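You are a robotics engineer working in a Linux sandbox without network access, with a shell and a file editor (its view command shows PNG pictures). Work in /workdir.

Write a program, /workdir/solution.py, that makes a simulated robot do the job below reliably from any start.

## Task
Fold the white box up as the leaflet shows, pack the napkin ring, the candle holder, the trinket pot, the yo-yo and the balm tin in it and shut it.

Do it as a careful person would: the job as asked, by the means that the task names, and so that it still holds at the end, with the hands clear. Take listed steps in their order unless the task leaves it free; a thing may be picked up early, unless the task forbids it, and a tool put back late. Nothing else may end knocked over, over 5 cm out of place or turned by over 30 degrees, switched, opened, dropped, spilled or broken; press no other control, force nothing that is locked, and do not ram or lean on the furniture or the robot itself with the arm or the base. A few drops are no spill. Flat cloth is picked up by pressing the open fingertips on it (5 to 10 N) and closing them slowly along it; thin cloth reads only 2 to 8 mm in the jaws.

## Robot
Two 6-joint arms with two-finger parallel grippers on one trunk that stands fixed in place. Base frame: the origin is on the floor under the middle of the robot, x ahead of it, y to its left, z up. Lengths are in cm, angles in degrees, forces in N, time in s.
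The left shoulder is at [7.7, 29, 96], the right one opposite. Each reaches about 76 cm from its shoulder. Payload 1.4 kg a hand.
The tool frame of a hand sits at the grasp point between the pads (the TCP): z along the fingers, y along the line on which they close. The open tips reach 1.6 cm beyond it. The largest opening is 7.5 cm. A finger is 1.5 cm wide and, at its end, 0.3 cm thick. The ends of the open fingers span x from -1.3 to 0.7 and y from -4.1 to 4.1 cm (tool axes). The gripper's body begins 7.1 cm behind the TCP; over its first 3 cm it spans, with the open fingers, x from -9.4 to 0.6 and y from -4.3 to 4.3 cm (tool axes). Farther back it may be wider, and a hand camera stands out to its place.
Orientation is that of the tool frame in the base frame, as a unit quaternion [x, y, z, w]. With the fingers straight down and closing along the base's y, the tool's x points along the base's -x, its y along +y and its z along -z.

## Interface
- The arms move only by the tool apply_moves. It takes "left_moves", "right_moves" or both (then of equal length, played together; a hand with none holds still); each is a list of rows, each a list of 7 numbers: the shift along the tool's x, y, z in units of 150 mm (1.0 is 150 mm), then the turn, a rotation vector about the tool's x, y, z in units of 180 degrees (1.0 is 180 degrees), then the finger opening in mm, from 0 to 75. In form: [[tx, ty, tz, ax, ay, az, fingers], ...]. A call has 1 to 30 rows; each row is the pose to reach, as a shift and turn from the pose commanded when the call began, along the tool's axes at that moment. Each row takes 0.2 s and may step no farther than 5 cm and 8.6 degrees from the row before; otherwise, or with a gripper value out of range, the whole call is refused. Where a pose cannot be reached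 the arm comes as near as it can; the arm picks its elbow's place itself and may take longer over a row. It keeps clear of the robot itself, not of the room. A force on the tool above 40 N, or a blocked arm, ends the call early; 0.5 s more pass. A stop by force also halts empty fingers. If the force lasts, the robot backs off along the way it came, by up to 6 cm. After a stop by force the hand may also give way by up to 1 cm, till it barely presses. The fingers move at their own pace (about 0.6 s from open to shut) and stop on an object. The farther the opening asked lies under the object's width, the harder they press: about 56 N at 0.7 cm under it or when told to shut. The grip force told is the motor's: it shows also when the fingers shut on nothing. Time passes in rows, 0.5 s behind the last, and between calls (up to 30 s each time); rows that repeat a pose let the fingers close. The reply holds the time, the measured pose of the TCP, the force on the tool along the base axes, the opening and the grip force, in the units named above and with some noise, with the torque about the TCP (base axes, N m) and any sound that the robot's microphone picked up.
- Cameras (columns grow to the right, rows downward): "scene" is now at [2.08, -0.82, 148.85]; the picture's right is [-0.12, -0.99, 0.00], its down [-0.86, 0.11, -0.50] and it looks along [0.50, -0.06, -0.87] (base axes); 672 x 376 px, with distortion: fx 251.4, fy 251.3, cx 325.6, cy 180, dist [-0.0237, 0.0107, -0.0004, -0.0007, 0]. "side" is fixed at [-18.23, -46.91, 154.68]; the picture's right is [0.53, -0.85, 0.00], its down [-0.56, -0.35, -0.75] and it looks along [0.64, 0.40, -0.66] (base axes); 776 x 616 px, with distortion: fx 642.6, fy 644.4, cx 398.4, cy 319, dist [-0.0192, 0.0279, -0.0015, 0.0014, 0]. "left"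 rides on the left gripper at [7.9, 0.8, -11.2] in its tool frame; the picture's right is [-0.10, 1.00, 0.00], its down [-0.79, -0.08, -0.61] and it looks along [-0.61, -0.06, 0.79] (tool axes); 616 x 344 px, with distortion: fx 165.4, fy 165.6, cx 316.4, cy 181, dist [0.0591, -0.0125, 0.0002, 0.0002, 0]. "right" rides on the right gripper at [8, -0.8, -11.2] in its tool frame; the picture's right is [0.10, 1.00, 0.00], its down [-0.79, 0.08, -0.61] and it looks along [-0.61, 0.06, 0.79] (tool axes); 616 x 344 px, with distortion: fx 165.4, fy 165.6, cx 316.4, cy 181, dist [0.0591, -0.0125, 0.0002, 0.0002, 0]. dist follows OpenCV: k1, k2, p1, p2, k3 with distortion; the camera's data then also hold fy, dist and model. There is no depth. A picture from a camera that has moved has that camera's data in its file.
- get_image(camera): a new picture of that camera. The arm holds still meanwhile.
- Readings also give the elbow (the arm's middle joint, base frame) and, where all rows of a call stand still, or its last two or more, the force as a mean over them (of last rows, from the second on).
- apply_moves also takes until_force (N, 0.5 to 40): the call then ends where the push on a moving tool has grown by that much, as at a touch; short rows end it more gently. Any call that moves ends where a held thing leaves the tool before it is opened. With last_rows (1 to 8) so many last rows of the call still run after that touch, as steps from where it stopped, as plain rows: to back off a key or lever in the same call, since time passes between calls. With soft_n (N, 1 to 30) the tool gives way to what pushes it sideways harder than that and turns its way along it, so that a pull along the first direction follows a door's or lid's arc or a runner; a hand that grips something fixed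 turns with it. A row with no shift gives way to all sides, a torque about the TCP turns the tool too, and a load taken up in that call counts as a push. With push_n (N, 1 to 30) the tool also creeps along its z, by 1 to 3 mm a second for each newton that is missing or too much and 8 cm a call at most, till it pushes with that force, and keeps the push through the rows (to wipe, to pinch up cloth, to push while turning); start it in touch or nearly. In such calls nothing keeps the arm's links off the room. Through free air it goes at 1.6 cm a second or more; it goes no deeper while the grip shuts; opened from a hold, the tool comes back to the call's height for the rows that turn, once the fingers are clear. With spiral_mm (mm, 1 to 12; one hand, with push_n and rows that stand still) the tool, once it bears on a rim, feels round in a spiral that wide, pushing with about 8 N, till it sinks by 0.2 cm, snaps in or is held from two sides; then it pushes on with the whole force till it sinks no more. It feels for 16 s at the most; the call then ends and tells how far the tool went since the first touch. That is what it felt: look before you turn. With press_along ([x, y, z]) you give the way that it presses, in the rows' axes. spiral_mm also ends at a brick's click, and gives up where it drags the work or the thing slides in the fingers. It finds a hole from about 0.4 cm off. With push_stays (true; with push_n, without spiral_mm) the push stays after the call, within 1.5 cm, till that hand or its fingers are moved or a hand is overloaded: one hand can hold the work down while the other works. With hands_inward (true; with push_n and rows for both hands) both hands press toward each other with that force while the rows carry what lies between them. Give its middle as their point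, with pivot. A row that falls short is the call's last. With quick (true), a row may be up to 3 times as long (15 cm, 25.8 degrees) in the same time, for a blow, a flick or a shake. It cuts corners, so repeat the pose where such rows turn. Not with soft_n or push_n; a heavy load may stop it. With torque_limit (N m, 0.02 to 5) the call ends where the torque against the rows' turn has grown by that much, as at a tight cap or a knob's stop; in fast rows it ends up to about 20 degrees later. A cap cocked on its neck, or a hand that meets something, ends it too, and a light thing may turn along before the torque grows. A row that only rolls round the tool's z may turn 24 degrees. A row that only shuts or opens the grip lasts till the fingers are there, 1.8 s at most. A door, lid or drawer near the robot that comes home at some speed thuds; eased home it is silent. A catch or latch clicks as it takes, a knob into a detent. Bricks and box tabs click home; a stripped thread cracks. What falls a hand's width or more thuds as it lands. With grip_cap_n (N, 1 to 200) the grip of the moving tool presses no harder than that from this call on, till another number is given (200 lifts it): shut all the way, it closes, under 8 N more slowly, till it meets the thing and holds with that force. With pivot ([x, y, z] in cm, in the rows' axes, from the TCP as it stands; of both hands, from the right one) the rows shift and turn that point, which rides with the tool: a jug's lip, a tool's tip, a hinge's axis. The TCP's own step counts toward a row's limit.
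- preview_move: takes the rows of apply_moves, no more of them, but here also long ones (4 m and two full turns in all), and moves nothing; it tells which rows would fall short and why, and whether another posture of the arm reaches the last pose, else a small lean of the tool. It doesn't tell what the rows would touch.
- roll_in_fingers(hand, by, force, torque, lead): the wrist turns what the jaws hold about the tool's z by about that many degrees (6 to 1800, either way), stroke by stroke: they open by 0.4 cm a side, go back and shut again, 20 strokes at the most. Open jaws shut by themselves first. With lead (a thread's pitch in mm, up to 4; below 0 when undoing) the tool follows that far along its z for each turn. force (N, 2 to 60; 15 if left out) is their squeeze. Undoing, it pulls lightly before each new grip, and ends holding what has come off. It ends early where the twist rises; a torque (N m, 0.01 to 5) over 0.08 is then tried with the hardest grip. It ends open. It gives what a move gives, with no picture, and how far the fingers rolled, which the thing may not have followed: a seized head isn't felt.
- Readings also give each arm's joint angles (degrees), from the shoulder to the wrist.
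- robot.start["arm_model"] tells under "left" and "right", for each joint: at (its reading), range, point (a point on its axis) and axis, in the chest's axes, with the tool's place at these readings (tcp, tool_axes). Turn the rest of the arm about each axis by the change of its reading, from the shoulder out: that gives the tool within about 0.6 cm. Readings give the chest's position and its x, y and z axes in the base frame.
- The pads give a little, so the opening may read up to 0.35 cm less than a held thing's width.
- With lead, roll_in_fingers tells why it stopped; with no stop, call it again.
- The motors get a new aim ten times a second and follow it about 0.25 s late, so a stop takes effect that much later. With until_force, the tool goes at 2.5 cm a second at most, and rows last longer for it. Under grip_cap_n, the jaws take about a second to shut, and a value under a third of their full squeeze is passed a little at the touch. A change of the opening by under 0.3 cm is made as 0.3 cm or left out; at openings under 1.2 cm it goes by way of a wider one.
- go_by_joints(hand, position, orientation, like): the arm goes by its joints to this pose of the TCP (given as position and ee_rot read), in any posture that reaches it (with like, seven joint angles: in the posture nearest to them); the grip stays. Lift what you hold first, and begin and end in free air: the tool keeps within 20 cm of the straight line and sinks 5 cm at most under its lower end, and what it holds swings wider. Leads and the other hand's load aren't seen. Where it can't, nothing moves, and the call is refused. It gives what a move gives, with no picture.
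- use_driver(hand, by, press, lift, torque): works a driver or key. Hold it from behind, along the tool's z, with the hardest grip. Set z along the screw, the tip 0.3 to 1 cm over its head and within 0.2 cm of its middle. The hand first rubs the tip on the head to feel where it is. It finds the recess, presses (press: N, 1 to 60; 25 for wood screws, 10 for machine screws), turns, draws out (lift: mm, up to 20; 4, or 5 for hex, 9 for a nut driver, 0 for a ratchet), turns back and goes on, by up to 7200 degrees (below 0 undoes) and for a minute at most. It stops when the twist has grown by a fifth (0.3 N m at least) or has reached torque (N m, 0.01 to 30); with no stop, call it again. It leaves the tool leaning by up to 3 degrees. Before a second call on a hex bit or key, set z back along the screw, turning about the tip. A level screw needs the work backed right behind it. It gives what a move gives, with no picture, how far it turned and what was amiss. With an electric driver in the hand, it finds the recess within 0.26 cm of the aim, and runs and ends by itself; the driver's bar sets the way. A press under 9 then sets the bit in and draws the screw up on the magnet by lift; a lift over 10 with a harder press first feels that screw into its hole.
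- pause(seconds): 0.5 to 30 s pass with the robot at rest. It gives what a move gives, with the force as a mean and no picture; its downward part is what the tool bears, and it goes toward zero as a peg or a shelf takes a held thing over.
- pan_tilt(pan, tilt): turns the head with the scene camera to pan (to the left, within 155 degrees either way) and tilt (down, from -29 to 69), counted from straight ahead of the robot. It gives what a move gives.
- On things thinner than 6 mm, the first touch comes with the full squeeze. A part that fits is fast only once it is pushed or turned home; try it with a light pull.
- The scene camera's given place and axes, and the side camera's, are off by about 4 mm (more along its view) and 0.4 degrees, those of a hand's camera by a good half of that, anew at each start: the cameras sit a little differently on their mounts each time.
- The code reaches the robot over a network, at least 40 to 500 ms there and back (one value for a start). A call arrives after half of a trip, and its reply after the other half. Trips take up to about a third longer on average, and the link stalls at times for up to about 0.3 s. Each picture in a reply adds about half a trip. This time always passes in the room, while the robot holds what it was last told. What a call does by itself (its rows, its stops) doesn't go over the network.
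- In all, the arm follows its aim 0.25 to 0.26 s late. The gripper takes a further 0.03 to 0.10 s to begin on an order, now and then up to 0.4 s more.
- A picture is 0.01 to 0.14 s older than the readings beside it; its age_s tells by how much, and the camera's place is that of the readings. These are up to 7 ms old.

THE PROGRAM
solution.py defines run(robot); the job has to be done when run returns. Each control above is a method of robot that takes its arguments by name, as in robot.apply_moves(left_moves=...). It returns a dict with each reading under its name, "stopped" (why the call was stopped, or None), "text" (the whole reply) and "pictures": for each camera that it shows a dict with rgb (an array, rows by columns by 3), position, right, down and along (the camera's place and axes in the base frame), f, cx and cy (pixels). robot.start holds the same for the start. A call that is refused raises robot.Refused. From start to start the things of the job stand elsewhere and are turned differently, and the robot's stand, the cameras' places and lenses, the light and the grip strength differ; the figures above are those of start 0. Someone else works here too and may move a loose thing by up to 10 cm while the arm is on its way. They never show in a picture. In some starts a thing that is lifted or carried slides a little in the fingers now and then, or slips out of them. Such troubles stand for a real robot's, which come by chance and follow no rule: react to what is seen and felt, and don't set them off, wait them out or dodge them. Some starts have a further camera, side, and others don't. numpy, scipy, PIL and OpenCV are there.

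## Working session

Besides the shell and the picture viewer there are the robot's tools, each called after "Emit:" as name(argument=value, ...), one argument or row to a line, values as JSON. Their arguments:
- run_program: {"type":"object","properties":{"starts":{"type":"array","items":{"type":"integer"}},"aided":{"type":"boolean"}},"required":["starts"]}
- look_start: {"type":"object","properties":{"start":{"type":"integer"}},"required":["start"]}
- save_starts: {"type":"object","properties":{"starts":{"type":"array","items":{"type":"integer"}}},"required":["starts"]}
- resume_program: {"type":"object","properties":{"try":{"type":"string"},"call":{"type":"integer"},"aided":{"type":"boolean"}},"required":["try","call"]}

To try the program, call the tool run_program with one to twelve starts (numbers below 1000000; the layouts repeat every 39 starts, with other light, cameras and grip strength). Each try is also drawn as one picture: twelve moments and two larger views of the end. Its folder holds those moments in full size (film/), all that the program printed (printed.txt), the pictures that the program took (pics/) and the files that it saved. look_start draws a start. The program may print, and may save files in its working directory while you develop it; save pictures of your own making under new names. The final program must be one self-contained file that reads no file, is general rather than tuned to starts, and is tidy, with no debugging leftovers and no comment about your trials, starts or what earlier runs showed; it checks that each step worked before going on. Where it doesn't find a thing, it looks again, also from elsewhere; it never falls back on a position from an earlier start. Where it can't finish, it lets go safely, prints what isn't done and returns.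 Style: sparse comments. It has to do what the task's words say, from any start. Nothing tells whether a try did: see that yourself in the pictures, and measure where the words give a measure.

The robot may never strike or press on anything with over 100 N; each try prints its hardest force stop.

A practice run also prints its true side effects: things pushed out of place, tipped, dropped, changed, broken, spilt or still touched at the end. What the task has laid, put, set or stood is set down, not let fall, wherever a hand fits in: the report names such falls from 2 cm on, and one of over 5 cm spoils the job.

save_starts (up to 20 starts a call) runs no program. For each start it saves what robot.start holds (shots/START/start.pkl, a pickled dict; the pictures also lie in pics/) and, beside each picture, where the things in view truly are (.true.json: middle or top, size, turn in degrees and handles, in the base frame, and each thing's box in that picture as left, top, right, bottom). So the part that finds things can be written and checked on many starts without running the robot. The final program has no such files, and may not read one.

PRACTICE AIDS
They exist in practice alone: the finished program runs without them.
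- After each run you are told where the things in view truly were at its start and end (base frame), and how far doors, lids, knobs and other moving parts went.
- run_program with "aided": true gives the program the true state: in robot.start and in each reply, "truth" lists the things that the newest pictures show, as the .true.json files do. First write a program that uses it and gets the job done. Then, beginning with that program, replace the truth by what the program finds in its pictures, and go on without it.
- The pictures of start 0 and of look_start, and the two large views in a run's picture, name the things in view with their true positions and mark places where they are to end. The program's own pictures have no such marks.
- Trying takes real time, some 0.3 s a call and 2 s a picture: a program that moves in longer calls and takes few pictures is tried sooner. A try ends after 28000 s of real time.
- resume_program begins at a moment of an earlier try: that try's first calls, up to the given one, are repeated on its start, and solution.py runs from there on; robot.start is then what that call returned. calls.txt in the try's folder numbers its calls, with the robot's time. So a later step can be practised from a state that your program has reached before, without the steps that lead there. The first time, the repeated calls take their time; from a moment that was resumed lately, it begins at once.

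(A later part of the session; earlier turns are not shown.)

```bash
cd /workdir && cat src/60_hands.py src/70_fold.py
```

```text
# ---------------------------------------------------------------- getting about

NOTHING, FLAT = np.zeros(3), X + Y
SQUARE = 1.  # the yaw to begin with: folding turns the blank back a little
LID, MIDDLE = ((0, 17), (4, 17), (-4, 17), (0, 11), (5, 11)), ((0, 5.5), (0, 11), (5, 5), (-5, 5), (0, 17))
OUTLOOKS = {'left': [((38, 6, 16), lean(0)), ((38, 14, 12), roll(-45)), ((38, 14, 10), lean(-85, 30)),
                     ((41, 12, 10), lean(0, 25)), ((34, 10, 10), lean(-72, 44)), ((44, 2, 8), lean(-90))],
            'right': [((36, -12, 14), lean(20, 40)), ((38, -16, 11), lean(88, 40)), ((39, -19, 12), roll(45)),
                      ((41, -9, 10), lean(70, 22)), ((29, -12, 12), lean(25, -33))]}


class Hands(Rig):
    """Moves that every step needs."""

    def above(self, arm, p, R, height):
        """A pose over p, drawn back along the fingers or to the shoulder where reach or room run out."""
        def merit(top):
            q = arm.joints(top, R)
            slack = slack_in_joints(q)
            return min(1, slack / 10, self.room.gap(arm.parts(q)) / 2 if self.room and slack > 0 else 1)

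        def best(way, backs):
            return max((p + (Z - way * [back, back, 0]) * (TABLE + height - p[2]) for back in backs), key=merit)

        top = best(R[:, 2], (0, .4, .8, 1.3))
        return top if merit(top) > 0 else best(unit(p - [6, 30 * SIDE[arm.hand], p[2]]), (.4, -.4, .8, -.8, 1.3)), R

    def rise(self, arm, height=9.):
        if arm.force.any():
            arm.move(force=NOTHING, hold=1)
        if arm.aim[0][2] < TABLE + height - .1:
            arm.go(*self.above(arm, *arm.aim, height), step=2.5)

    def hover(self, arm, p, R, grip=None, height=9.):
        self.rise(arm, min(height, 9))
        arm.swing(*self.above(arm, p, R, height), grip=grip, hold=2)

    def park(self, *arms):
        for arm in arms:
            p = np.array([27, 46 * SIDE[arm.hand], 98.])
            if np.linalg.norm(arm.aim[0] - p) > 3:
                self.rise(arm, 11)
                arm.swing(p, lean(20 * SIDE[arm.hand], 10), step=4)

    def clearance(self, arm, p, R, width, things=(), box=None):
        """The least gap that a hand in this pose leaves, or less than zero if the arm can't take it."""
        q = arm.joints(p, R)
        if slack_in_joints(q) < 3:
            return -9.
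        parts = arm.parts(q, width)
        P = np.concatenate(parts[:6])
        gaps = [self.room.gap(parts) - 1, (box or self.box).distance(P, standing=True).min() - .5]
        for name in things:
            offset = P - self.things[name]
            gaps.append(np.maximum(np.hypot(*offset.T[:2]) - THINGS[name][0], offset[:, 2] - THINGS[name][1]).min())
        return min(gaps)

    def withdraw(self):
        """Let go and draw both hands back, whatever they were at."""
        for arm in self.arms:
            arm.trim, arm.contact = np.zeros(6), TIP
            with contextlib.suppress(Blocked):
                arm.to(arm.aim[0] + Z * .5 * (arm.force[2] < -8), force=NOTHING, hold=1)
                if arm.width > .15:
                    arm.move(grip=min(75, 10 * arm.width + 28), hold=5, cap=200)
        for arm in (self.right, self.left, self.right):
            with contextlib.suppress(Blocked):
                if arm.aim[0][2] < TABLE + 11:
                    arm.to(arm.aim[0] - arm.aim[1][:, 2] * 2 + Z, step=1)
                self.park(arm)
        self.park(*self.arms)

    def learn_arm(self, arm, count):
        """Look at the flat blank from several sides, to learn how far the arm is from where it reads."""
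        DEV.step('learn ' + arm.hand)  #D
        good = 0
        for (x, y, z), R in OUTLOOKS[arm.hand]:
            p = np.array([x, np.clip(self.box.c[1] + y, -12, 36 if arm is self.left else 10), TABLE + z])
            if good < count and self.clearance(arm, p, R, 7.5) > 0:
                arm.swing(p, R, grip=75, hold=2)
                view, box = self.view(arm.hand), copy.copy(self.box)
                self.check_box('scene')
                self.box.c, self.box.yaw = box.c, box.yaw
                good += self.sight(view)
        self.park(arm)
        if good < 2:
            raise Failed(f'the {arm.hand} camera does not find the box')

    def check_box(self, *cameras, loose=None):
        self.loose = loose or self.loose
        if self.look(*cameras, loose=loose) > 2:
            raise Moved('the box has moved')

    def handhold(self, way, spots):
        """The room that the left fingertips have to lead the blank through these poses, where they press on it, and how."""
        arm, holds, best = self.left, [], (-99,)
        for (k, at), azimuth, trail in itertools.product(enumerate(spots), (0, -45, 45, -90, 90), (0, 12, -12, 24)):
            path = [box.at(*at, CARD) for box in way]
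            ahead = [unit(b - a + X * .01) for a, b in ((path[0], path[1]), (path[-2], path[-1]))]
            R = rot(np.cross(Z, unit(sum(ahead))), trail) @ lean(azimuth)
            digs = arm.dig(path[0], R, ahead[0]), arm.dig(path[-1], R, ahead[1])
            holds.append((max(.3, max(digs), -.6 * min(digs)) + abs(trail) / 60 + abs(azimuth) / 900 + k / 20, at, R))
        for _, at, R in sorted(holds, key=lambda hold: hold[0]):
            gap = min(self.room.inland[self.room.cell(box.at(*at))] - 1 for box in way)
            for box, z in ((way[0], 8), *((box, CARD) for box in way[::-1])):
                if gap > best[0]:
                    gap = min(gap, self.clearance(arm, box.at(*at, z), R, 0, box=box))
            best = max(best, (gap, at, R), key=lambda hold: hold[0])
            if gap > .5:
                break
        return best

    def route(self, x, y):
        """How to slide the box to x, y: the poses till it lies square, those after that, and the corner to turn it about."""
        box, best = self.box, (-99,)
        turn = SQUARE - box.yaw if abs(SQUARE - box.yaw) > 2.5 else 0
        for aside, sx in itertools.product(sorted(range(-14, 15, 2), key=lambda a: abs(a + turn / 4)), (1, -1)):
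            pivot, end = np.array([sx * 6.5, -12.2, 0]), box.put(x + aside, y, SQUARE) if turn else box
            arc = [box.put(*(end.at(*pivot) - rot(Z, yaw) @ pivot)[:2], yaw) for yaw in box.yaw + np.linspace(0, turn, 4)]
            first = [box.put(*(box.c + (arc[0].c - box.c) * t)[:2], box.yaw) for t in (0, .33, .67)] + arc
            last = [end.put(*(end.c + ([x, y, TABLE] - end.c) * t)[:2], end.yaw) for t in (0, .5, 1)]
            gap = min(self.handhold(last, MIDDLE)[0], *(self.room.to_leaflet(b.corners()) - .5 for b in first + last))
            if turn:
                gap = min(gap, self.room.inland[self.room.cell(end.at(*pivot))] - 2,
                          *(self.clearance(self.right, end.at(*pivot), lean(70, 35), 0, box=b) for b in arc[::3]))
                for poses, spots in ((arc, LID), (first[:4], MIDDLE)):
                    gap = min(gap, self.handhold(poses, spots)[0]) if gap > best[0] else gap
            best = max(best, (gap, first, last, pivot if turn else None), key=lambda route: route[0])
            if gap > .5 or not turn:
                break
        if best[0] < -.4:
            raise Failed('there is no way to slide the box')
        return best[1:]

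    def drag(self, x, y):
        """Turn the box square by a fingertip on the lid, about one on the front wall; then slide it to x, y."""
        DEV.step(f'drag {x:.1f} {y:.1f}')  #D
        first, last, pivot = self.route(x, y)
        self.park(self.right)
        if pivot is not None:
            self.slide(*self.handhold(first[:4], MIDDLE)[1:], first[3].c, 1.5)
            self.steady(self.right, *pivot[:2], 70 - self.box.yaw, 35, force=9)
            self.slide(*self.handhold(first[3:], LID)[1:], None, .6)
            self.park(self.right)
        self.slide(*self.handhold(last, MIDDLE)[1:], last[-1].c, .6)

    def lift_off(self, arm):
        if arm.force.any():
            arm.move((arm.pose()[0] + Z * 3, arm.aim[1]), force=NOTHING, step=1)
        self.rise(arm, 8)

    def slide(self, at, R, goal, near):
        """In short strokes, as the fingertip slips at times. With no goal the box turns square about the right hand."""
        arm, box = self.left, self.box
        for _ in range(30):
            tip, pivot = arm.pose()[0] if arm.force.any() else box.at(*at), self.right.pose()[0] * FLAT
            way = goal - box.c if goal is not None else pivot + rot(Z, np.clip(SQUARE - box.yaw, -12, 12)) @ (tip - pivot) - tip
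            if np.linalg.norm(way) < near:
                return self.lift_off(arm)
            if arm.force.any() and np.linalg.norm(box.local(tip)[:2] - at) < 3:
                self.stroke(tip, way * min(1, 7 / np.linalg.norm(way)))
                made = (arm.pose()[0] - tip) * FLAT
                if goal is None:
                    turn = .85 * np.degrees(np.cross(tip - pivot, made)[2] / np.sum(((tip - pivot) * FLAT) ** 2))
                    box.c, box.yaw = pivot + rot(Z, turn) @ (box.c - pivot), box.yaw + turn
                else:
                    box.c = box.c + made * .9
                self.look('scene', 'left')
                DEV.say('after', arms=[arm])  #D
            else:
                self.lift_off(arm)
                self.hover(arm, box.at(*at), R, grip=0, height=8)
                self.check_box('left')
                self.land(arm, box.at(*at, CARD + .7 * abs(R[2, 0])), R, force=10)
        raise Failed('the box does not follow the finger')

    def stroke(self, tip, way, push=10):
        """The arm is soft, so it is told the friction that it has to overcome."""
        arm = self.left
        goal = (tip + way + unit(way) * .3) * FLAT + Z * arm.aim[0][2]
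        arm.to(goal, step=.7, force=unit(way) * min(7.5, 4 + 1.5 * np.linalg.norm(way)) - Z * push, push=push, hold=2)
        for _ in range(3):
            DEV.say(f'stroke {way[:2]}', arms=[arm])  #D
            miss = (goal - arm.pose()[0]) * FLAT
            if miss @ unit(way) < .3 or np.linalg.norm(way) > 5:
                break
            arm.to(arm.aim[0] + miss * min(1, 1.2 / np.linalg.norm(miss)), step=.5, push=push, hold=2)
        arm.to(arm.pose()[0] * FLAT + Z * goal[2], force=-Z * push, push=push, hold=1)

    def tow(self, x, y):
        """Take the box by its locked front wall and slide it to x, y."""
        arm, box, R = self.right, self.box, roll(0, 25)
        DEV.step(f'tow {x:.1f} {y:.1f}', 'front', 'rim', 'inner', 'front ear L', 'front ear R')  #D
        self.park(self.left)
        self.hover(arm, *box.pose(-2.3, -7.55, 3.6, R), grip=35, height=10)
        self.check_box('right')
        arm.move(box.pose(-2.3, -7.55, 6.5, R), step=2, hold=2, cap=200)
        arm.true_up()
        arm.move(box.pose(-2.3, -7.55, 3.6, R), step=1, hold=1)
        arm.move(grip=7, hold=6)
        DEV.say('pinched', 'front', 'rim', 'inner', arms=[arm])  #D
        for _ in range(3):
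            self.look('scene')
            if np.linalg.norm([x, y, TABLE] - box.c) < .5 and abs(box.yaw) < 1.2:
                break
            turn, (p, axes) = rot(Z, -box.yaw), arm.aim
            arm.move((turn @ (p - box.c) + [x, y, TABLE], turn @ axes), step=1, turn=2, hold=2)
            box.c, box.yaw = np.array([x, y, TABLE]), 0.
            DEV.say('towed', 'front', 'rim', 'inner', arms=[arm])  #D
        arm.move(grip=35, hold=4)
        self.rise(arm)

    def land(self, arm, p, R, force):
        arm.move((p + Z * .9, R), step=2, hold=1, cap=200)
        arm.to(p, step=.4)
        arm.press(force)

    def steady(self, arm, x, y, azimuth, tilt, force=25, z=CARD):
        """Hold the box down with shut fingertips."""
        pose = x, y, z + .7 * cos_sin(tilt)[1], lean(azimuth, tilt)
        if arm.force.any() and np.linalg.norm(arm.aim[0] - self.box.at(*pose[:3])) < 1.5:
            return
        DEV.step(f'steady {arm.hand} {x} {y}')  #D
        self.hover(arm, *self.box.pose(*pose), grip=0)
        self.check_box(arm.hand)
        self.land(arm, *self.box.pose(*pose), force=force)
        DEV.say('holds', arms=[arm])  #D


# ---------------------------------------------------------------- folding

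# name: a point on the crease, the panel's length, how far out a finger pushes it, its stiffness
HINGES = {'side L': ((-7.65, 0), 5.12, 4.1, .5), 'side R': ((7.65, 0), 5.12, 4.1, .5), 'inner': ((0, -13.69), 5.06, 4.1, .5),
          'wing L': ((-7.2, 20.5), 4.3, 3.2, .42), 'wing R': ((7.2, 20.5), 4.3, 3.2, .42), 'flap': ((0, 27.8), 4.25, 3.2, .42)}
LEAST_PRY = {**dict.fromkeys(HINGES, 14), 'inner': 24}
EAR_AZIMUTHS = {'back ear L': (-71, -82), 'back ear R': (-75, -88), 'front ear L': (90, 90), 'front ear R': (72, 86)}


def crease_moment(stiffness, angle):
    return stiffness * (.43 * angle + 5.7)


def ears_of(name):
    return [child for child in PANELS if PANELS[child][0] == name]


class Folder(Hands):
    """The folds. Card keeps a little over half of the angle it was bent to, so each is bent far over."""

    def outward(self, name):
        return self.box.B @ np.cross(Z, PANELS[name][2])

    def pry(self, name):
        """Pinch a flat panel between its edge and a fingertip planted behind its crease, and roll it up."""
        arm, box, (at, length, *_) = self.left, self.box, HINGES[name]
        DEV.step('pry ' + name, name, *ears_of(name))  #D

        def pose(angle, width, up=0.):
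            out = self.outward(name)
            A = rot(np.cross(out, Z), angle)
            return box.at(*at, CARD + up) - out * .15 + A @ out * width / 2, A @ box.B @ lean(-90 if at[0] else 0)

        def plant(width):
            arm.contact = TIP - Y * np.sign(at[0] or at[1]) * width / 2

        wide = length + 1.05
        self.hover(arm, *pose(-3.5, wide), grip=10 * wide, height=7.5)
        for _ in range(7):
            self.check_box('left')
            arm.move(pose(-3.5, wide, 1), grip=10 * wide, step=2, hold=2, cap=12)
            arm.true_up()
            arm.move(pose(-3.5, wide), step=.4)
            plant(wide)
            arm.press(26)
            arm.move(pose(-3.5, length + .15), grip=0, hold=8)
            DEV.say('shut', name, arms=[arm])  #D
            width = arm.width
            plant(width)
            for angle in (15, 30, 44):
                arm.move(pose(angle, width), turn=2.5, hold=1)
                DEV.say(angle, name, arms=[arm])  #D
                held = arm.width > length - 1.2
                if not held:
                    arm.move(pose(angle, width, 1), force=NOTHING, hold=1)
                    break
            box.a[name] = 18 + .7 * box.a[name] if held else max(box.a[name], angle / 5)
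            arm.move(grip=75, force=NOTHING, hold=3)
            arm.trim, arm.contact = np.zeros(6), TIP
            arm.move(pose(angle * .7, 7.5, 2.5), pose(-3.5, 7.5, 7.2), hold=1)
            DEV.say(f'reckoned {box.a[name]:.0f}', name, arms=[arm])  #D
            if box.a[name] > LEAST_PRY[name]:
                return
        raise Failed(f'the {name} does not come up')

    def sweep(self, name, peak, hardest):
        """Push a raised panel over to peak with shut fingertips, while the other hand holds the box."""
        arm, box, (at, length, _, stiffness) = self.left, self.box, HINGES[name]
        DEV.step('sweep ' + name, name, *ears_of(name))  #D

        def tip(angle):
            c, s = cos_sin(angle)
            if angle <= 90:
                return crease + out * (length * c + .45) + Z * (length * (s - 1) + r)
            v = r - .3 * min(1, (angle - 90) / 20)
            return crease + out * (v * c + .45 * s) + Z * (v * s - .45 * c)

        def hand(angle):
            if name == 'flap':
                return box.B @ roll(-18, 20)
            return rot(np.cross(Z, out), np.interp(angle, [25, 40, 70], [3, 10, 18])) @ box.B @ lean(-90, 31)

        def reached():
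            p = arm.pose()[0] - crease - .02 * arm.force
            x, z = p @ out, p[2]
            by_edge = np.arccos(np.clip((x - .45) / length, -1, 1))
            return np.degrees(max(by_edge, (np.arctan2(z, x) + 1) % (2 * np.pi) - 1 + np.arcsin(.45 / max(1, np.hypot(x, z)))))

        def push(angle):
            c, s = cos_sin(angle)
            lever = np.interp(angle, [75, 95], [length * (s + .15 * c), r])
            size = extra + max(np.interp(angle - start, [0, 25], [4, 8]), 2.5 + crease_moment(stiffness, angle) / lever)
            return size * (-out if angle < 90 else Z * c - out * s)

        def aim():
            return (self.outward(name), box.at(at[0], at[1] + 2 * ('wing' in name), CARD / 2), box.a[name],
                    max(HINGES[name][2], length * (1 - cos_sin(box.a[name])[1]) + .4))

        out, crease, start, r = aim()
        self.hover(arm, tip(start) + out * 1.4, hand(start), grip=0)
        self.check_box('left', loose={name: (0, 110), **{ear: (-60, 10) for ear in ears_of(name) if box.a[ear] < -8}})
        out, crease, start, r = aim()
        if start < 8:
            return
        arm.move((tip(start) + out * 1.4 + Z * .8, hand(start)), step=2, hold=2, cap=200)
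        arm.true_up()
        arm.to(tip(start) + out * 1.4, step=.6, hold=1)
        up, extra, angle, now = np.clip(arm.aim[0][2] - arm.pose()[0][2], -.5, .5) * .7, 0, start, start
        arm.to(tip(start) + Z * up, step=.5, force=-out * 2)
        for _ in range(30):
            angle = min(max(angle + 13, now + 5), max(angle + 4, now + 25), peak)
            arm.move((tip(angle) + Z * up, hand(angle)), step=.35, turn=3, force=push(angle), hold=1)
            now = reached()
            DEV.say(f'{angle:.0f} est {now:.0f} f {np.linalg.norm(arm.force):.1f}', name, arms=[arm])  #D
            if now > peak - (3 if angle < 170 else 10) or np.linalg.norm(arm.force) > hardest:
                break
            if angle < 105:
                up = np.clip(up - .5 * (arm.pose()[0] - tip(angle))[2], -.8, .8)
            if angle - now > 12 or angle == peak:
                extra += 1.5 if angle < 140 else 4
            if now - angle > 8:
                extra = max(-3, extra - 1.5)
        rest = min(95, peak * .55)
        arm.move(*((tip(a), hand(a)) for a in np.arange(angle - 8, rest, -8)), (tip(rest) + out * .6 + Z * 4, hand(rest)), force=NOTHING)
        box.a.update({name: .57 * (now - 10), **{ear: -40 for ear in ears_of(name)}})
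        self.hover(arm, crease + out * 3 + box.B @ Y * 8 * (name != 'flap'), hand(25), grip=75, height=11)
        self.look('left', loose={name: (0, 110), **{ear: (-60, 10) for ear in ears_of(name)}})

    def fold_ear(self, arm, name, gap):
        """One finger swings an ear in past the side wall, then the jaws squeeze the two together."""
        box, sx, sy = self.box, 1 if name.endswith('R') else -1, 1 if name.startswith('back') else -1
        DEV.step('ear ' + name, name, PANELS[name][0])  #D

        def hand(angle):
            return box.B @ lean(np.interp(angle, [60, 150], EAR_AZIMUTHS[name]), 44)

        def pose(angle, aside=0., up=0.):
            c, s = cos_sin(angle)
            x, y = 7.65 - 4.4 * s + c * np.interp(angle, [90, 120], [1, .2]) + aside, 7.57 + 4.4 * c + .7 * s
            width, R = np.clip(9.6 - x, 0, 7.5), hand(angle)
            z = np.interp(angle, [30, 115, 140], [1.35, 3.3, 3.5]) + up
            return box.at(sx * x, sy * y, z) + R[:, 1] * np.sign(R[0, 1]) * sx * width / 2, R, width * 10

        def pinch(width, outer=8.1, z=3.3):
            return box.at(sx * (outer - width / 2), sy * 3.77, z), hand(160), width * 10

        self.hover(arm, box.at(sx * 9, sy * 11, 1), hand(0), grip=0)
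        self.check_box(arm.hand, loose={name: (-60, 110)})
        angle = box.a[name] - 22
        arm.move(pose(angle, 1.3, 5.5), pose(angle, 1.3), pose(angle), step=2, hold=1, cap=200)
        for end in (40, 100, 140):
            if end > angle:
                c, s = cos_sin(end)
                arm.move(*map(pose, np.linspace(angle, end, int((end - angle) / 8) + 2)[1:]),
                         force=-box.B @ [sx * c, sy * s, 0] * (1 + end / 70), hold=1)
                angle = end
                DEV.say(end, name, PANELS[name][0], arms=[arm])  #D
        arm.move(*map(pinch, (4, 3.3, 2.7, 2.1, gap)), force=NOTHING, hold=3)
        DEV.say('pinch', name, PANELS[name][0], arms=[arm])  #D
        arm.move(*(pinch(*v) for v in ((2.5, 7.8), (3.5, 7.6), (4.5, 7.5), (5.5, 7.5, 3.8), (6, 7.5, 4.5), (6, 7.5, 5.5), (6, 7.5, 7.5))))
        box.a[name] = 88
        self.hover(arm, box.at(sx * 4, sy * 8, 1), hand(0), grip=75, height=11)
        self.look(arm.hand, loose={name: (-60, 110)})

    def ease_out(self, name):
        """A side wall that leans in would stand in the way of the front wall's top."""
        arm, box, sx, R = self.right, self.box, 1 if name.endswith('R') else -1, lean(80, 43)
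        DEV.step('ease ' + name, name)  #D
        for far in (7.2, 7.45, 7.7):
            if box.a[name] > 89.7:
                self.hover(arm, *box.pose(sx * 5.3, -3.2, 4.3, R), grip=0, height=10.5)
                arm.move(box.pose(sx * 5.3, -3.2, 4.3, R), step=1.5, hold=2)
                arm.true_up()
                arm.to(box.at(.33 + sx * far, -3.2, 4.1), step=.5, hold=2)
                DEV.say('out', name, arms=[arm])  #D
                arm.to(box.at(sx * 5.3, -3.2, 4.3), step=.7)
                self.look_at_sides()

    def look_at_sides(self):
        self.hover(self.right, *self.box.pose(0, -9, 0, lean(85, 40)), height=11)
        self.look('right', loose={'side L': (70, 96), 'side R': (70, 96)})

    def roll_front(self):
        """Scoop up the front wall and roll its inner half down over the ears; the jaws end up pinching both."""
        arm, box, x = self.right, self.box, -2.3
        DEV.step('front', 'front', 'rim', 'inner', 'front ear L', 'front ear R')  #D

        def pose(front, over, r, swing, width):
            R = box.B @ roll(swing, 40)
            p = box.on('inner', x, -13.69 - r, -.2, front=front, rim=over / 2, inner=over / 2)
            return p - R[:, 1] * (width / 2 + .25 * np.clip((110 - over) / 40, 0, 1)), R, width * 10

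        def behind(y, z, swing=60, width=7.5):
            R = box.B @ roll(swing, 40)
            return box.at(x, y, z) + R[:, 1] * width / 2, R, width * 10

        flat = box.a['front'] < 20
        self.hover(arm, *(box.pose(x, -20.5, 0, roll(30, 40)) if flat else behind(-17, 1.8)[:2]), grip=0 if flat else 75)
        self.check_box('right', loose={'front': (-4, 100), 'inner': (0, 125)})
        if flat:
            if box.a['inner'] < LEAST_PRY['inner'] - 2:
                raise Failed('the inner wall lies too flat')
            arm.move(box.pose(x, -20.5, 1.9, roll(30, 40)), step=2, hold=2, cap=200)
            arm.true_up()
            arm.move(box.pose(x, -20.5, 1.3, roll(30, 40)), box.pose(x, -18, 1.3, roll(30, 40)), step=.7)
            stages = [(0, 28, 4.1, 30, 0, 0), (20, 38, 3.8, 30, 0, 0), (50, 45, 3.4, 32, 2, 0), (80, 50, 3.2, 35, 5, 0),
                      (90, 85, 3.4, 35, 6.2, 0), (90, 110, 3.6, 25, 5.2, 0), (90, 135, 3.6, 12, 3.7, 0)]
        else:
            # once it has been rolled it stands half up with the inner half hooked over
            arm.move(behind(-17, 1.8), step=2, hold=2, cap=200)
            arm.true_up()
            arm.move(behind(-11, 2), step=.8)
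            arm.move(behind(-8.1, 3.4), step=.5, hold=2, cap=12, force=box.B @ Y * 6)
            arm.move(*(behind(*v) for v in np.linspace((-8.1, 3.4, 60, 7.5), (-8.1, 3, 42, 5), 7)[1:]), hold=2, force=box.B @ Y * 7)
            stages = [(90, 85, 3.4, 42, 5, 7), (90, 110, 3.6, 27, 4.7, 5), (90, 135, 3.6, 12, 3.7, 0)]
        for a, b in zip(stages, stages[1:]):
            arm.move(*(pose(*v) for v in np.linspace(a[:5], b[:5], 6)[1:]), hold=2, cap=12, force=box.B @ Y * b[5])
            DEV.say(b, 'front', 'rim', 'inner', arms=[arm])  #D
        arm.move((*box.pose(x, -6.6, 2.8, roll(5, 40)), 37), (*box.pose(x, -7.1, 2.7, roll(2, 40)), 0),
                 box.pose(x, -7.6, 2.6, roll(0, 40)), step=.2, hold=6)
        DEV.say('shut', 'front', 'rim', 'inner', arms=[arm])  #D
        if not .5 < arm.width < 3:
            raise Failed('the front wall does not roll over')

    def seat_tabs(self):
        """Press on the front wall's top while the jaws ease and squeeze it, till the tabs click home."""
        left, right, box, x, R = self.left, self.right, self.box, -2.3, rot(Y, 4) @ lean(-90, 4)
        DEV.step('seat', 'front', 'rim', 'inner', 'front ear L', 'front ear R')  #D
        self.heard = ''
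        right.to(box.at(x, -7.4, 2.5), grip=14, hold=5, cap=200)
        left.move(force=NOTHING, hold=1)
        left.move(*((box.at(*p), left.aim[1]) for p in ((1.2, 5.3, 5), (4, 7.5, 8.5), (7, 5, 9.5))),
                  box.pose(7, 4, 9.5, R), box.pose(5.6, -7.35, 7.2, R), hold=2)
        left.true_up()
        left.to(box.at(5.6, -7.35, 5.6), step=.3)
        left.press(26, hold=4)
        DEV.say('press', 'front', 'rim', 'inner')  #D
        for _ in range(5):
            clicked = self.heard.count('click') >= 2
            left.press(3, hold=2)
            right.to(box.at(x, -7.6, 2.2), grip=8.5, hold=6)
            DEV.say('close', 'front', 'rim', 'inner')  #D
            left.press(30, hold=4)
            DEV.say('press', 'front', 'rim', 'inner')  #D
            right.move(grip=12.5, hold=6)
            DEV.say('ease', 'front', 'rim', 'inner')  #D
            if clicked:
                break
        left.move(force=NOTHING, hold=1)
        left.move(box.pose(5.6, -7.35, 7.5, R), box.pose(7, 4, 11, R))
        if 'click' not in self.heard:
            raise Failed('the tabs did not click')
        self.locked, self.loose = True, {}
        box.a.update({name: 90 for name in ('front', 'rim', 'inner', 'side L', 'side R', 'front ear L', 'front ear R')})
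        right.move(grip=35, hold=4)
        DEV.say('open', 'front', 'rim', 'inner')  #D
        self.rise(right, 10)
```

```bash
cd /workdir && cat src/74_pack.py src/77_close.py
```

```text
# ---------------------------------------------------------------- packing

# the four corners of the box and its middle, with the tilt at which the tapered fingers clear the walls there
BERTHS = [(1, 1, 33), (-1, 1, 33), (1, -1, 21), (-1, -1, 21), (0, 0, 27)]
TILTS = {name: tilt for name, (_, _, tilt) in zip(THINGS, BERTHS)}
SEARCHES = [((34, -12, 20), lean(20, 0)), ((29, -24, 17), lean(10, -30)), ((28, -4, 17), lean(45, -30)),
            ((40, 2, 20), lean(30, 20)), ((50, -14, 18), lean(15, 30))]


def bearing(arm, p):
    return np.degrees(np.arctan2(p[1] - 30 * SIDE[arm.hand], p[0] - 6))


class Packer(Folder):
    def locate(self, names):
        """Find things from the head, and from the right hand where that fails."""
        self.park(*self.arms)
        feet = self.room.feet[self.box.distance(self.room.feet) > 1.5]
        for outlook in (None, *SEARCHES):
            if names and outlook:
                self.right.swing(np.add(outlook[0], Z * TABLE), outlook[1], grip=75, hold=2)
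            if names:
                view = self.view('right' if outlook else 'scene')
                names = [name for name in names if not self.see(view, name, feet)]
        if names:
            raise Failed('I cannot find the ' + ' and the '.join(names))

    def see(self, view, name, feet):
        foot, score = spot(view, name, feet)
        if score > .42:
            self.things[name] = foot = pinpoint(view, name, foot)
        DEV.thing(name, foot, score, view.told[0])  #D
        return score > .42

    def look_inside(self, name):
        """Note where in the box a thing lies, if it does."""
        self.hover(self.right, *self.box.pose(0, 0, 0, lean(90, 29)), grip=75, height=11)
        self.look('right')
        feet = self.box.c + cuboid(np.arange(-5.4, 5.5, .3), np.arange(-5.4, 5.5, .3), [CARD]) @ self.box.B.T
        for other in (name, *self.packed):
            foot, score = spot(self.views[-1], other, feet)
            if score > .3:
                self.packed[other] = self.box.local(foot)
            DEV.thing(other, foot, score, 'inside')  #D
        return name in self.packed

    def grip_pose(self, name, foot, azimuth, tilt):
        return foot + Z * (THINGS[name][1] - 1), lean(azimuth, tilt)

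    def best_grip(self, name, foot, arms, tilts, turns=range(-135, 136, 15)):
        """The easiest way for the open fingers to stand around a thing at foot: arm, azimuth and tilt."""
        others, width = [n for n in self.things if n != name], min(7.5, 2 * THINGS[name][0] + 1.5)
        ways = [(abs(tilt - 25) / 12 + abs(turn) / 60 + 2 * (arm is self.left), arm, bearing(arm, foot) + turn, tilt)
                for arm in arms for tilt in tilts for turn in turns]
        best = .15, None
        for _, arm, azimuth, tilt in sorted(ways, key=lambda way: way[0]):
            p, R = self.grip_pose(name, foot, azimuth, tilt)
            gap = self.clearance(arm, p, R, width, others)
            if gap > best[0] and self.clearance(arm, *self.above(arm, p, R, 9), 7.5) > .3:
                best = gap, (arm, azimuth, tilt)
                if gap > .7:
                    break
        return best[1]

    def holds(self, arm, name):
        return abs(arm.width - 2 * THINGS[name][0] + .1) < .5

    def pick(self, name, arm, azimuth, tilt):
        DEV.step(f'pick {name} {arm.hand} {azimuth:.0f} {tilt}')  #D
        was, width = self.things.pop(name), min(75, 20 * THINGS[name][0] + 15)
        near = was + cuboid(np.arange(-13, 13, .4), np.arange(-13, 13, .4), [0.])
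        for far in (3.5, 1.5):
            self.hover(arm, *self.grip_pose(name, was, azimuth, tilt), grip=75)
            if not self.see(self.view(arm.hand), name, near[self.box.distance(near) > 1.5]):
                raise Moved(f'the {name} is not where it was')
            off, was = np.linalg.norm(self.things[name] - was), self.things[name]
            if off > far:
                raise Moved(f'the {name} has moved')
            if off < 1.5:
                break
        p, R = self.grip_pose(name, self.things.pop(name), azimuth, tilt)
        arm.move((p + Z * 2.3, R), grip=width, step=2, hold=2, cap=15)
        arm.true_up()
        arm.to(p, step=.8, hold=1)
        arm.move(grip=0, hold=7)
        DEV.say('gripped', arms=[arm])  #D
        if not self.holds(arm, name):
            raise Moved(f'the {name} is not in the fingers')
        self.carried = arm, p, R

    def carry(self, arm, name, foot, azimuth, tilt):
        """Bring the held thing to foot, low but for where walls are in the way; set it down and open the jaws a little."""
        p, R = self.grip_pose(name, foot, azimuth, tilt)
        low = TABLE + THINGS[name][1] - 1
        start, held = self.above(arm, *arm.aim, low - TABLE + 3.2)
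        shares = np.linspace(0, 1, 41)
        line = start + (p - start) * [1, 1, 0] * shares[:, None]
        walled = np.flatnonzero(self.box.distance(line, standing=True) < 6.5)
        k = max(0, walled[0] - 1) if len(walled) else 20
        half, over = held @ turned(turn_of(held.T @ R) * shares[k]), self.above(arm, p, R, low - TABLE + (6.6 if len(walled) else 3.2))
        for way in ([(start, held), (line[k], half)], [(np.r_[line[k, :2], over[0][2]], half), over], [(p + Z * 1.1, R)]):
            arm.move(*way, step=2, turn=5, hold=2)
            DEV.say('carry', arms=[arm])  #D
            if not self.holds(arm, name):
                self.carried = None
                raise Moved(f'the {name} has slipped out')
            arm.true_up()
        self.carried = None
        arm.to(p, step=.4, hold=2)
        DEV.thing(name, foot, 0, 'down')  #D
        arm.move(grip=20 * THINGS[name][0] + 5, hold=4)

    def shift(self, name, fits):
        """Move a thing to the nearest bare place that fits and where the right hand can take it again; false if there is none."""
        way = self.best_grip(name, self.things[name], self.arms, (22, 10, 0, 32, 40, 47, -15, -30, -37))
        if way is None:
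            return False
        arm, _, tilt = way
        feet = self.room.feet[(self.room.inland[self.room.cell(self.room.feet)] > 4) & (self.room.feet[:, 0] > 28)][::3]
        apart = np.min([np.linalg.norm(feet - p, axis=1) for n, p in self.things.items() if n != name] + [np.full(len(feet), 9)], 0)
        cost = np.linalg.norm(feet - self.things[name], axis=1) + 5 * (9 - apart)
        good = (apart > 6) & fits(feet) & (np.linalg.norm(feet[:, :2] - [6, -30], axis=1) < 54)
        for foot in feet[good][np.argsort(cost[good])][:240:4]:
            down = self.best_grip(name, foot, [arm], [tilt], range(-90, 91, 30))
            if down and self.best_grip(name, foot, [self.right], [TILTS[name]], range(-90, 91, 30)):
                break
        else:
            return False
        self.park(*(other for other in self.arms if other is not arm))
        self.pick(name, *way)
        DEV.step(f'shift {name} to {foot[:2]}')  #D
        self.carry(arm, name, foot, down[1], tilt)
        self.things[name] = foot
        arm.move(grip=min(75, 20 * THINGS[name][0] + 15), hold=1)
        self.rise(arm)
        return True

    def berth(self, radius):
        """The first free place in the box, or else the top of what lies there: where to set a thing down, side and tilt."""
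        def overlap(at):
            return max((THINGS[n][0] + radius - np.linalg.norm(p - at) for n, p in self.packed.items()), default=0)

        options = []
        for sx, sy, tilt in BERTHS:
            at = np.array([(4.7 - radius) * sx, {-1: radius - 6.3, 0: .6, 1: 7 - radius}[sy], CARD])
            if not sx:
                at = min(at + cuboid(np.linspace(-.6, .6, 7), np.linspace(-.6, .6, 7), [0.]), key=overlap)
            options.append((at, sx, tilt, 0) if overlap(at) < .6 else (at + Z * 2.2, 0, tilt, 9 - overlap(at)))
        return min(options, key=lambda option: option[3])[:3]

    def pack(self, name):
        """The fingers don't fit into a corner, so a thing is set down short of it and pushed there."""
        arm, box, radius = self.right, self.box, THINGS[name][0]
        at, sx, tilt = self.berth(radius)
        if not self.best_grip(name, self.things[name], [arm], [tilt]):
            self.shift(name, lambda feet: box.distance(feet) > 8)
        way = self.best_grip(name, self.things[name], [arm], [tilt, TILTS[name]])
        if way is None:
            raise Failed(f'I cannot reach the {name}')
        self.pick(name, *way)
        DEV.step('pack ' + name)  #D
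        self.carry(arm, name, box.at(*at), box.yaw + 90, way[2])
        if sx:
            R = box.B @ rot(Y, -19 * sx) @ lean(90, way[2])
            p = box.at(sx * (6.2 - 2 * radius), at[1], 1.2) - R[:, 1] * sx * (radius + .25)
            arm.move((p, R), step=.3, turn=3, hold=2)
            arm.move((p - box.B @ X * .25 * sx + Z * .3, R), self.above(arm, p - box.B @ X * sx * 2, R, 7), step=1)
        if not self.look_inside(name):
            raise Moved(f'the {name} is not in the box')


# ---------------------------------------------------------------- shutting

LID_OUTLOOK = 0, -14, 14, roll(55)


class Closer(Packer):
    def behind_lid(self, back, lid, r=4.8):
        return self.box.on('lid', 0, 13.02 + r, -.2, back=back, lid=lid)

    def look_at_lid(self, states):
        """From above a lid ajar looks shut, so the right hand looks along it too. Keep the state that fits best."""
        def fitting(angles):
            box, seen = copy.deepcopy(self.box), [copy.copy(view) for view in views]
            box.a['back'], box.a['lid'], box.a['flap'] = angles
            fit(seen, box, np.r_[1, 1, 2, [3 if name in ('back', 'lid', 'flap') else 1 for name in NAMES[1:]]], [8, 5, 3, 2, 2])
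            return outline_support(seen, box), box

        views = [self.view('scene'), self.view('right')]
        log('     lids', *sorted(((int(m), *(round(b.a[n]) for n in ('back', 'lid', 'flap'))) for m, b in map(fitting, states)), reverse=True)[:4])  #D
        support, box = max(map(fitting, states), key=lambda result: result[0])
        log('   lid', support, *[f"{box.a[n]:.0f} ({DEV.now(n)})" for n in ('back', 'lid', 'flap')])  #D
        if support < 60:
            self.look('scene', loose={'back': (-4, 100)})
            raise Moved('the box has moved')
        self.box.c, self.box.yaw = box.c, box.yaw
        self.box.a.update({name: box.a[name] for name in ('back', 'lid', 'flap')})

    def find_lid(self):
        self.park(self.left)
        self.hover(self.right, *self.box.pose(*LID_OUTLOOK), grip=0, height=14)
        ajar = (0, 0), (16, 2), (40, 8), (57, 5), (55, 25), (52, 52), (70, 52), (90, 58), (90, 70)
        self.look_at_lid([(88, 92, 87), (88, 86, 92), (88, 79, 96)] + [(*lid, flap) for lid in ajar for flap in (30, 49, 66)])

    def lift_lid(self):
        """Lift back wall and lid by the flap, so that a finger fits under them."""
        arm, box = self.left, self.box
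        DEV.step('lift', 'flap', 'lid', 'back')  #D

        def pinch(share, out=2.4):
            back, lid, flap = 42 * share, 28 * share, box.a['flap'] - 8 * share
            return box.on('flap', 0, 27.8 + out, back=back, lid=lid, flap=flap), box.B @ roll(back + lid + flap - 90, 25)

        self.hover(arm, *pinch(0, 8), grip=25)
        self.look('left', loose={'flap': (box.a['flap'] - 14, box.a['flap'] + 14)})
        arm.move(pinch(0, 8), pinch(0, 5.5), hold=2, cap=10)
        arm.true_up()
        arm.move(pinch(0), step=.8)
        arm.move(grip=0, hold=6)
        DEV.say('pinched', 'flap', arms=[arm])  #D
        if not .1 < arm.width < 1:
            raise Failed('the flap is not in the fingers')
        arm.move(*map(pinch, np.linspace(.1, 1, 10)), step=1.2, turn=4, hold=2)
        DEV.say('lifted', 'back', 'lid', 'flap', arms=[arm])  #D
        arm.move(*map(pinch, np.linspace(.9, .5, 5)), step=1.5, turn=5)
        arm.move(grip=30, hold=3)
        arm.move(pinch(.47, 7))
        box.a.update(back=16, lid=2, flap=box.a['flap'] - 1)

    def raise_lid(self):
        """Stand the back wall up once, so that it stays half way, and remain behind the lid."""
        arm, box = self.left, self.box
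        DEV.step('raise', 'flap', 'lid', 'back', 'wing L', 'wing R')  #D
        arm.trim = np.zeros(6)
        arm.move(box.pose(0, 35, 12, roll(-30)), box.pose(0, 33, 3, roll(-55)), grip=0, cap=200)
        arm.move(box.pose(0, 25, 2, roll(-57)), box.pose(0, 23, 6, roll(-64)), box.pose(0, 21, 9, roll(-68)), step=1.2)
        arm.move(box.pose(0, 15, 12, roll(-68)), box.pose(0, 11, 10.5, roll(-65)), step=1.2, hold=1, force=box.B @ [0, -3, 0])
        arm.move((self.behind_lid(66, 29, 4.5), box.B @ roll(-62)), (self.behind_lid(80, 32, 4.5), box.B @ roll(-60)),
                 step=.6, hold=2, force=box.B @ [0, -5, -1])
        DEV.say('up', 'back', 'lid')  #D
        arm.move((self.behind_lid(50, 18, 4.5), box.B @ roll(-65)), step=1, hold=1, force=NOTHING)
        box.a.update(back=57, lid=3)

    def straddle(self, slope):
        """One fingertip on the back wall and one on the lid, which rises by slope."""
        top, low = self.behind_lid(90, 90 - slope), self.box.at(0, 8.1, 4.2)
        _, y, z = (top - low) @ self.box.B
        return (top + low) / 2, self.box.B @ roll(np.degrees(np.arctan2(-z, -y))), 10 * math.hypot(y, z)

    def bring_lid_over(self):
        """The right fingers keep the box from sliding while the left ones tip the lid over it."""
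        left, right, box = self.left, self.right, self.box
        DEV.step('over', 'flap', 'lid', 'back', 'front', 'wing L', 'wing R')  #D

        def pose(back, lid, swing, width):
            R = box.B @ roll(-swing)
            return self.behind_lid(back, lid) + R[:, 1] * width / 2, R, width * 10

        self.rise(right)
        right.move(box.pose(0, -13, 10, roll(40)), box.pose(0, -10.5, 4.2, roll(55)), step=2, hold=2)
        right.true_up()
        right.to(box.at(0, -8.3, 4.2), step=.6, hold=1)
        left.move(*(pose(50, 14, 65, width) for width in (1.5, 3, 4.5, 6)), step=.5, hold=1)
        for stage, down in (((85, 25, 60, 6.6), 1), ((90, 42, 56, 6.6), 2), ((90, 55, 47, 6), 3)):
            self.play({left: left.plan(pose(*stage), step=.6, turn=3, hold=2, force=box.B @ [0, -3, -down]),
                       right: right.plan(hold=2, force=box.B @ [0, 3, 0])})
            DEV.say(stage, 'back', 'lid')  #D
        left.move(self.straddle(31), step=.5, turn=3, hold=2, force=box.B @ [0, -4, -3])
        self.play({left: left.plan(hold=2, force=box.B @ [0, -1, -3]),
                   right: right.plan(box.pose(0, -13, 6, roll(55)), box.pose(*LID_OUTLOOK), hold=2, force=NOTHING)})
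        self.look_at_lid([(*lid, box.a['flap']) for lid in ((90, 40), (90, 58), (86, 68), (88, 80))])

    def tuck(self):
        """The right jaws bend the flap under and take the lid down, the left ones push back and finish."""
        left, right, box = self.left, self.right, self.box
        DEV.step('tuck', 'flap', 'lid', 'back', 'front', 'wing L', 'wing R')  #D
        slope, rest, R = 180 - box.a['back'] - box.a['lid'], box.a['flap'], box.B @ roll(55)

        def at_flap(slope, flap, off=.15):
            return box.on('flap', 0, 30.3, -off, back=90, lid=90 - slope, flap=flap) + R[:, 1] * 1.5, R

        def push(slope, flap, left_slope):
            size = min(.5 * (flap - rest), crease_moment(.5, flap)) / 2.5
            c, s = cos_sin(slope)
            self.play({left: left.plan(self.straddle(left_slope), step=.3, turn=2, hold=3, force=box.B @ [0, -size * c, -3]),
                       right: right.plan(at_flap(slope, flap), step=.3, hold=3, force=box.B @ [0, c, -.7 * s] * size)})
            DEV.say(f'e{slope:.0f} f{flap:.0f}', 'back', 'lid', 'flap')  #D

        if not 20 < slope < 42:
            raise Failed('the lid does not come over')
        right.move(at_flap(slope, rest, 1.2), grip=30, hold=2)
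        right.true_up()
        right.contact = TIP - Y * 1.5
        for flap in (rest, 75, 95, 112):
            push(slope, max(flap, rest), 31)
        for slope, flap in ((22, 110), (17, 107), (14, 104), (12, 102)):
            push(slope, flap, slope + 3)
        self.play({left: left.plan(hold=4, force=box.B @ [0, -2, -6]),
                   right: right.plan((at_flap(12, 90, 1.5)[0] + Z * .3, R), step=.3, hold=2, force=NOTHING)})
        DEV.say('let go', 'back', 'lid', 'flap')  #D
        right.move(box.pose(0, -11, 11, roll(45)), grip=0)
        left.move(self.straddle(3), step=.3, turn=2, hold=3, force=box.B @ [0, -2, -7])
        DEV.say('down', 'back', 'lid', 'flap')  #D
        box.a.update(lid=88, flap=90)

    def press_shut(self):
        left, right, box = self.left, self.right, self.box
        DEV.step('press', 'flap', 'lid', 'back', 'front', 'rim', 'inner', 'wing L', 'wing R')  #D
        right.contact = TIP
        right.move(box.pose(0, -5.3, 10, roll(30)), grip=0, hold=2)
        right.true_up()
        right.to(box.at(0, -5.3, 5.3), step=.5, hold=3)
        DEV.say('pressed', 'back', 'lid', 'flap')  #D
        if left.force.any():
            left.move(force=NOTHING, hold=1)
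            left.move((left.aim[0] + box.B @ [0, 2, 3], left.aim[1]), box.pose(0, 18, 14, roll(-20)))
        right.to(box.at(0, -5.3, 9), step=.5)
        box.a.update(back=89, lid=91, flap=89)
```

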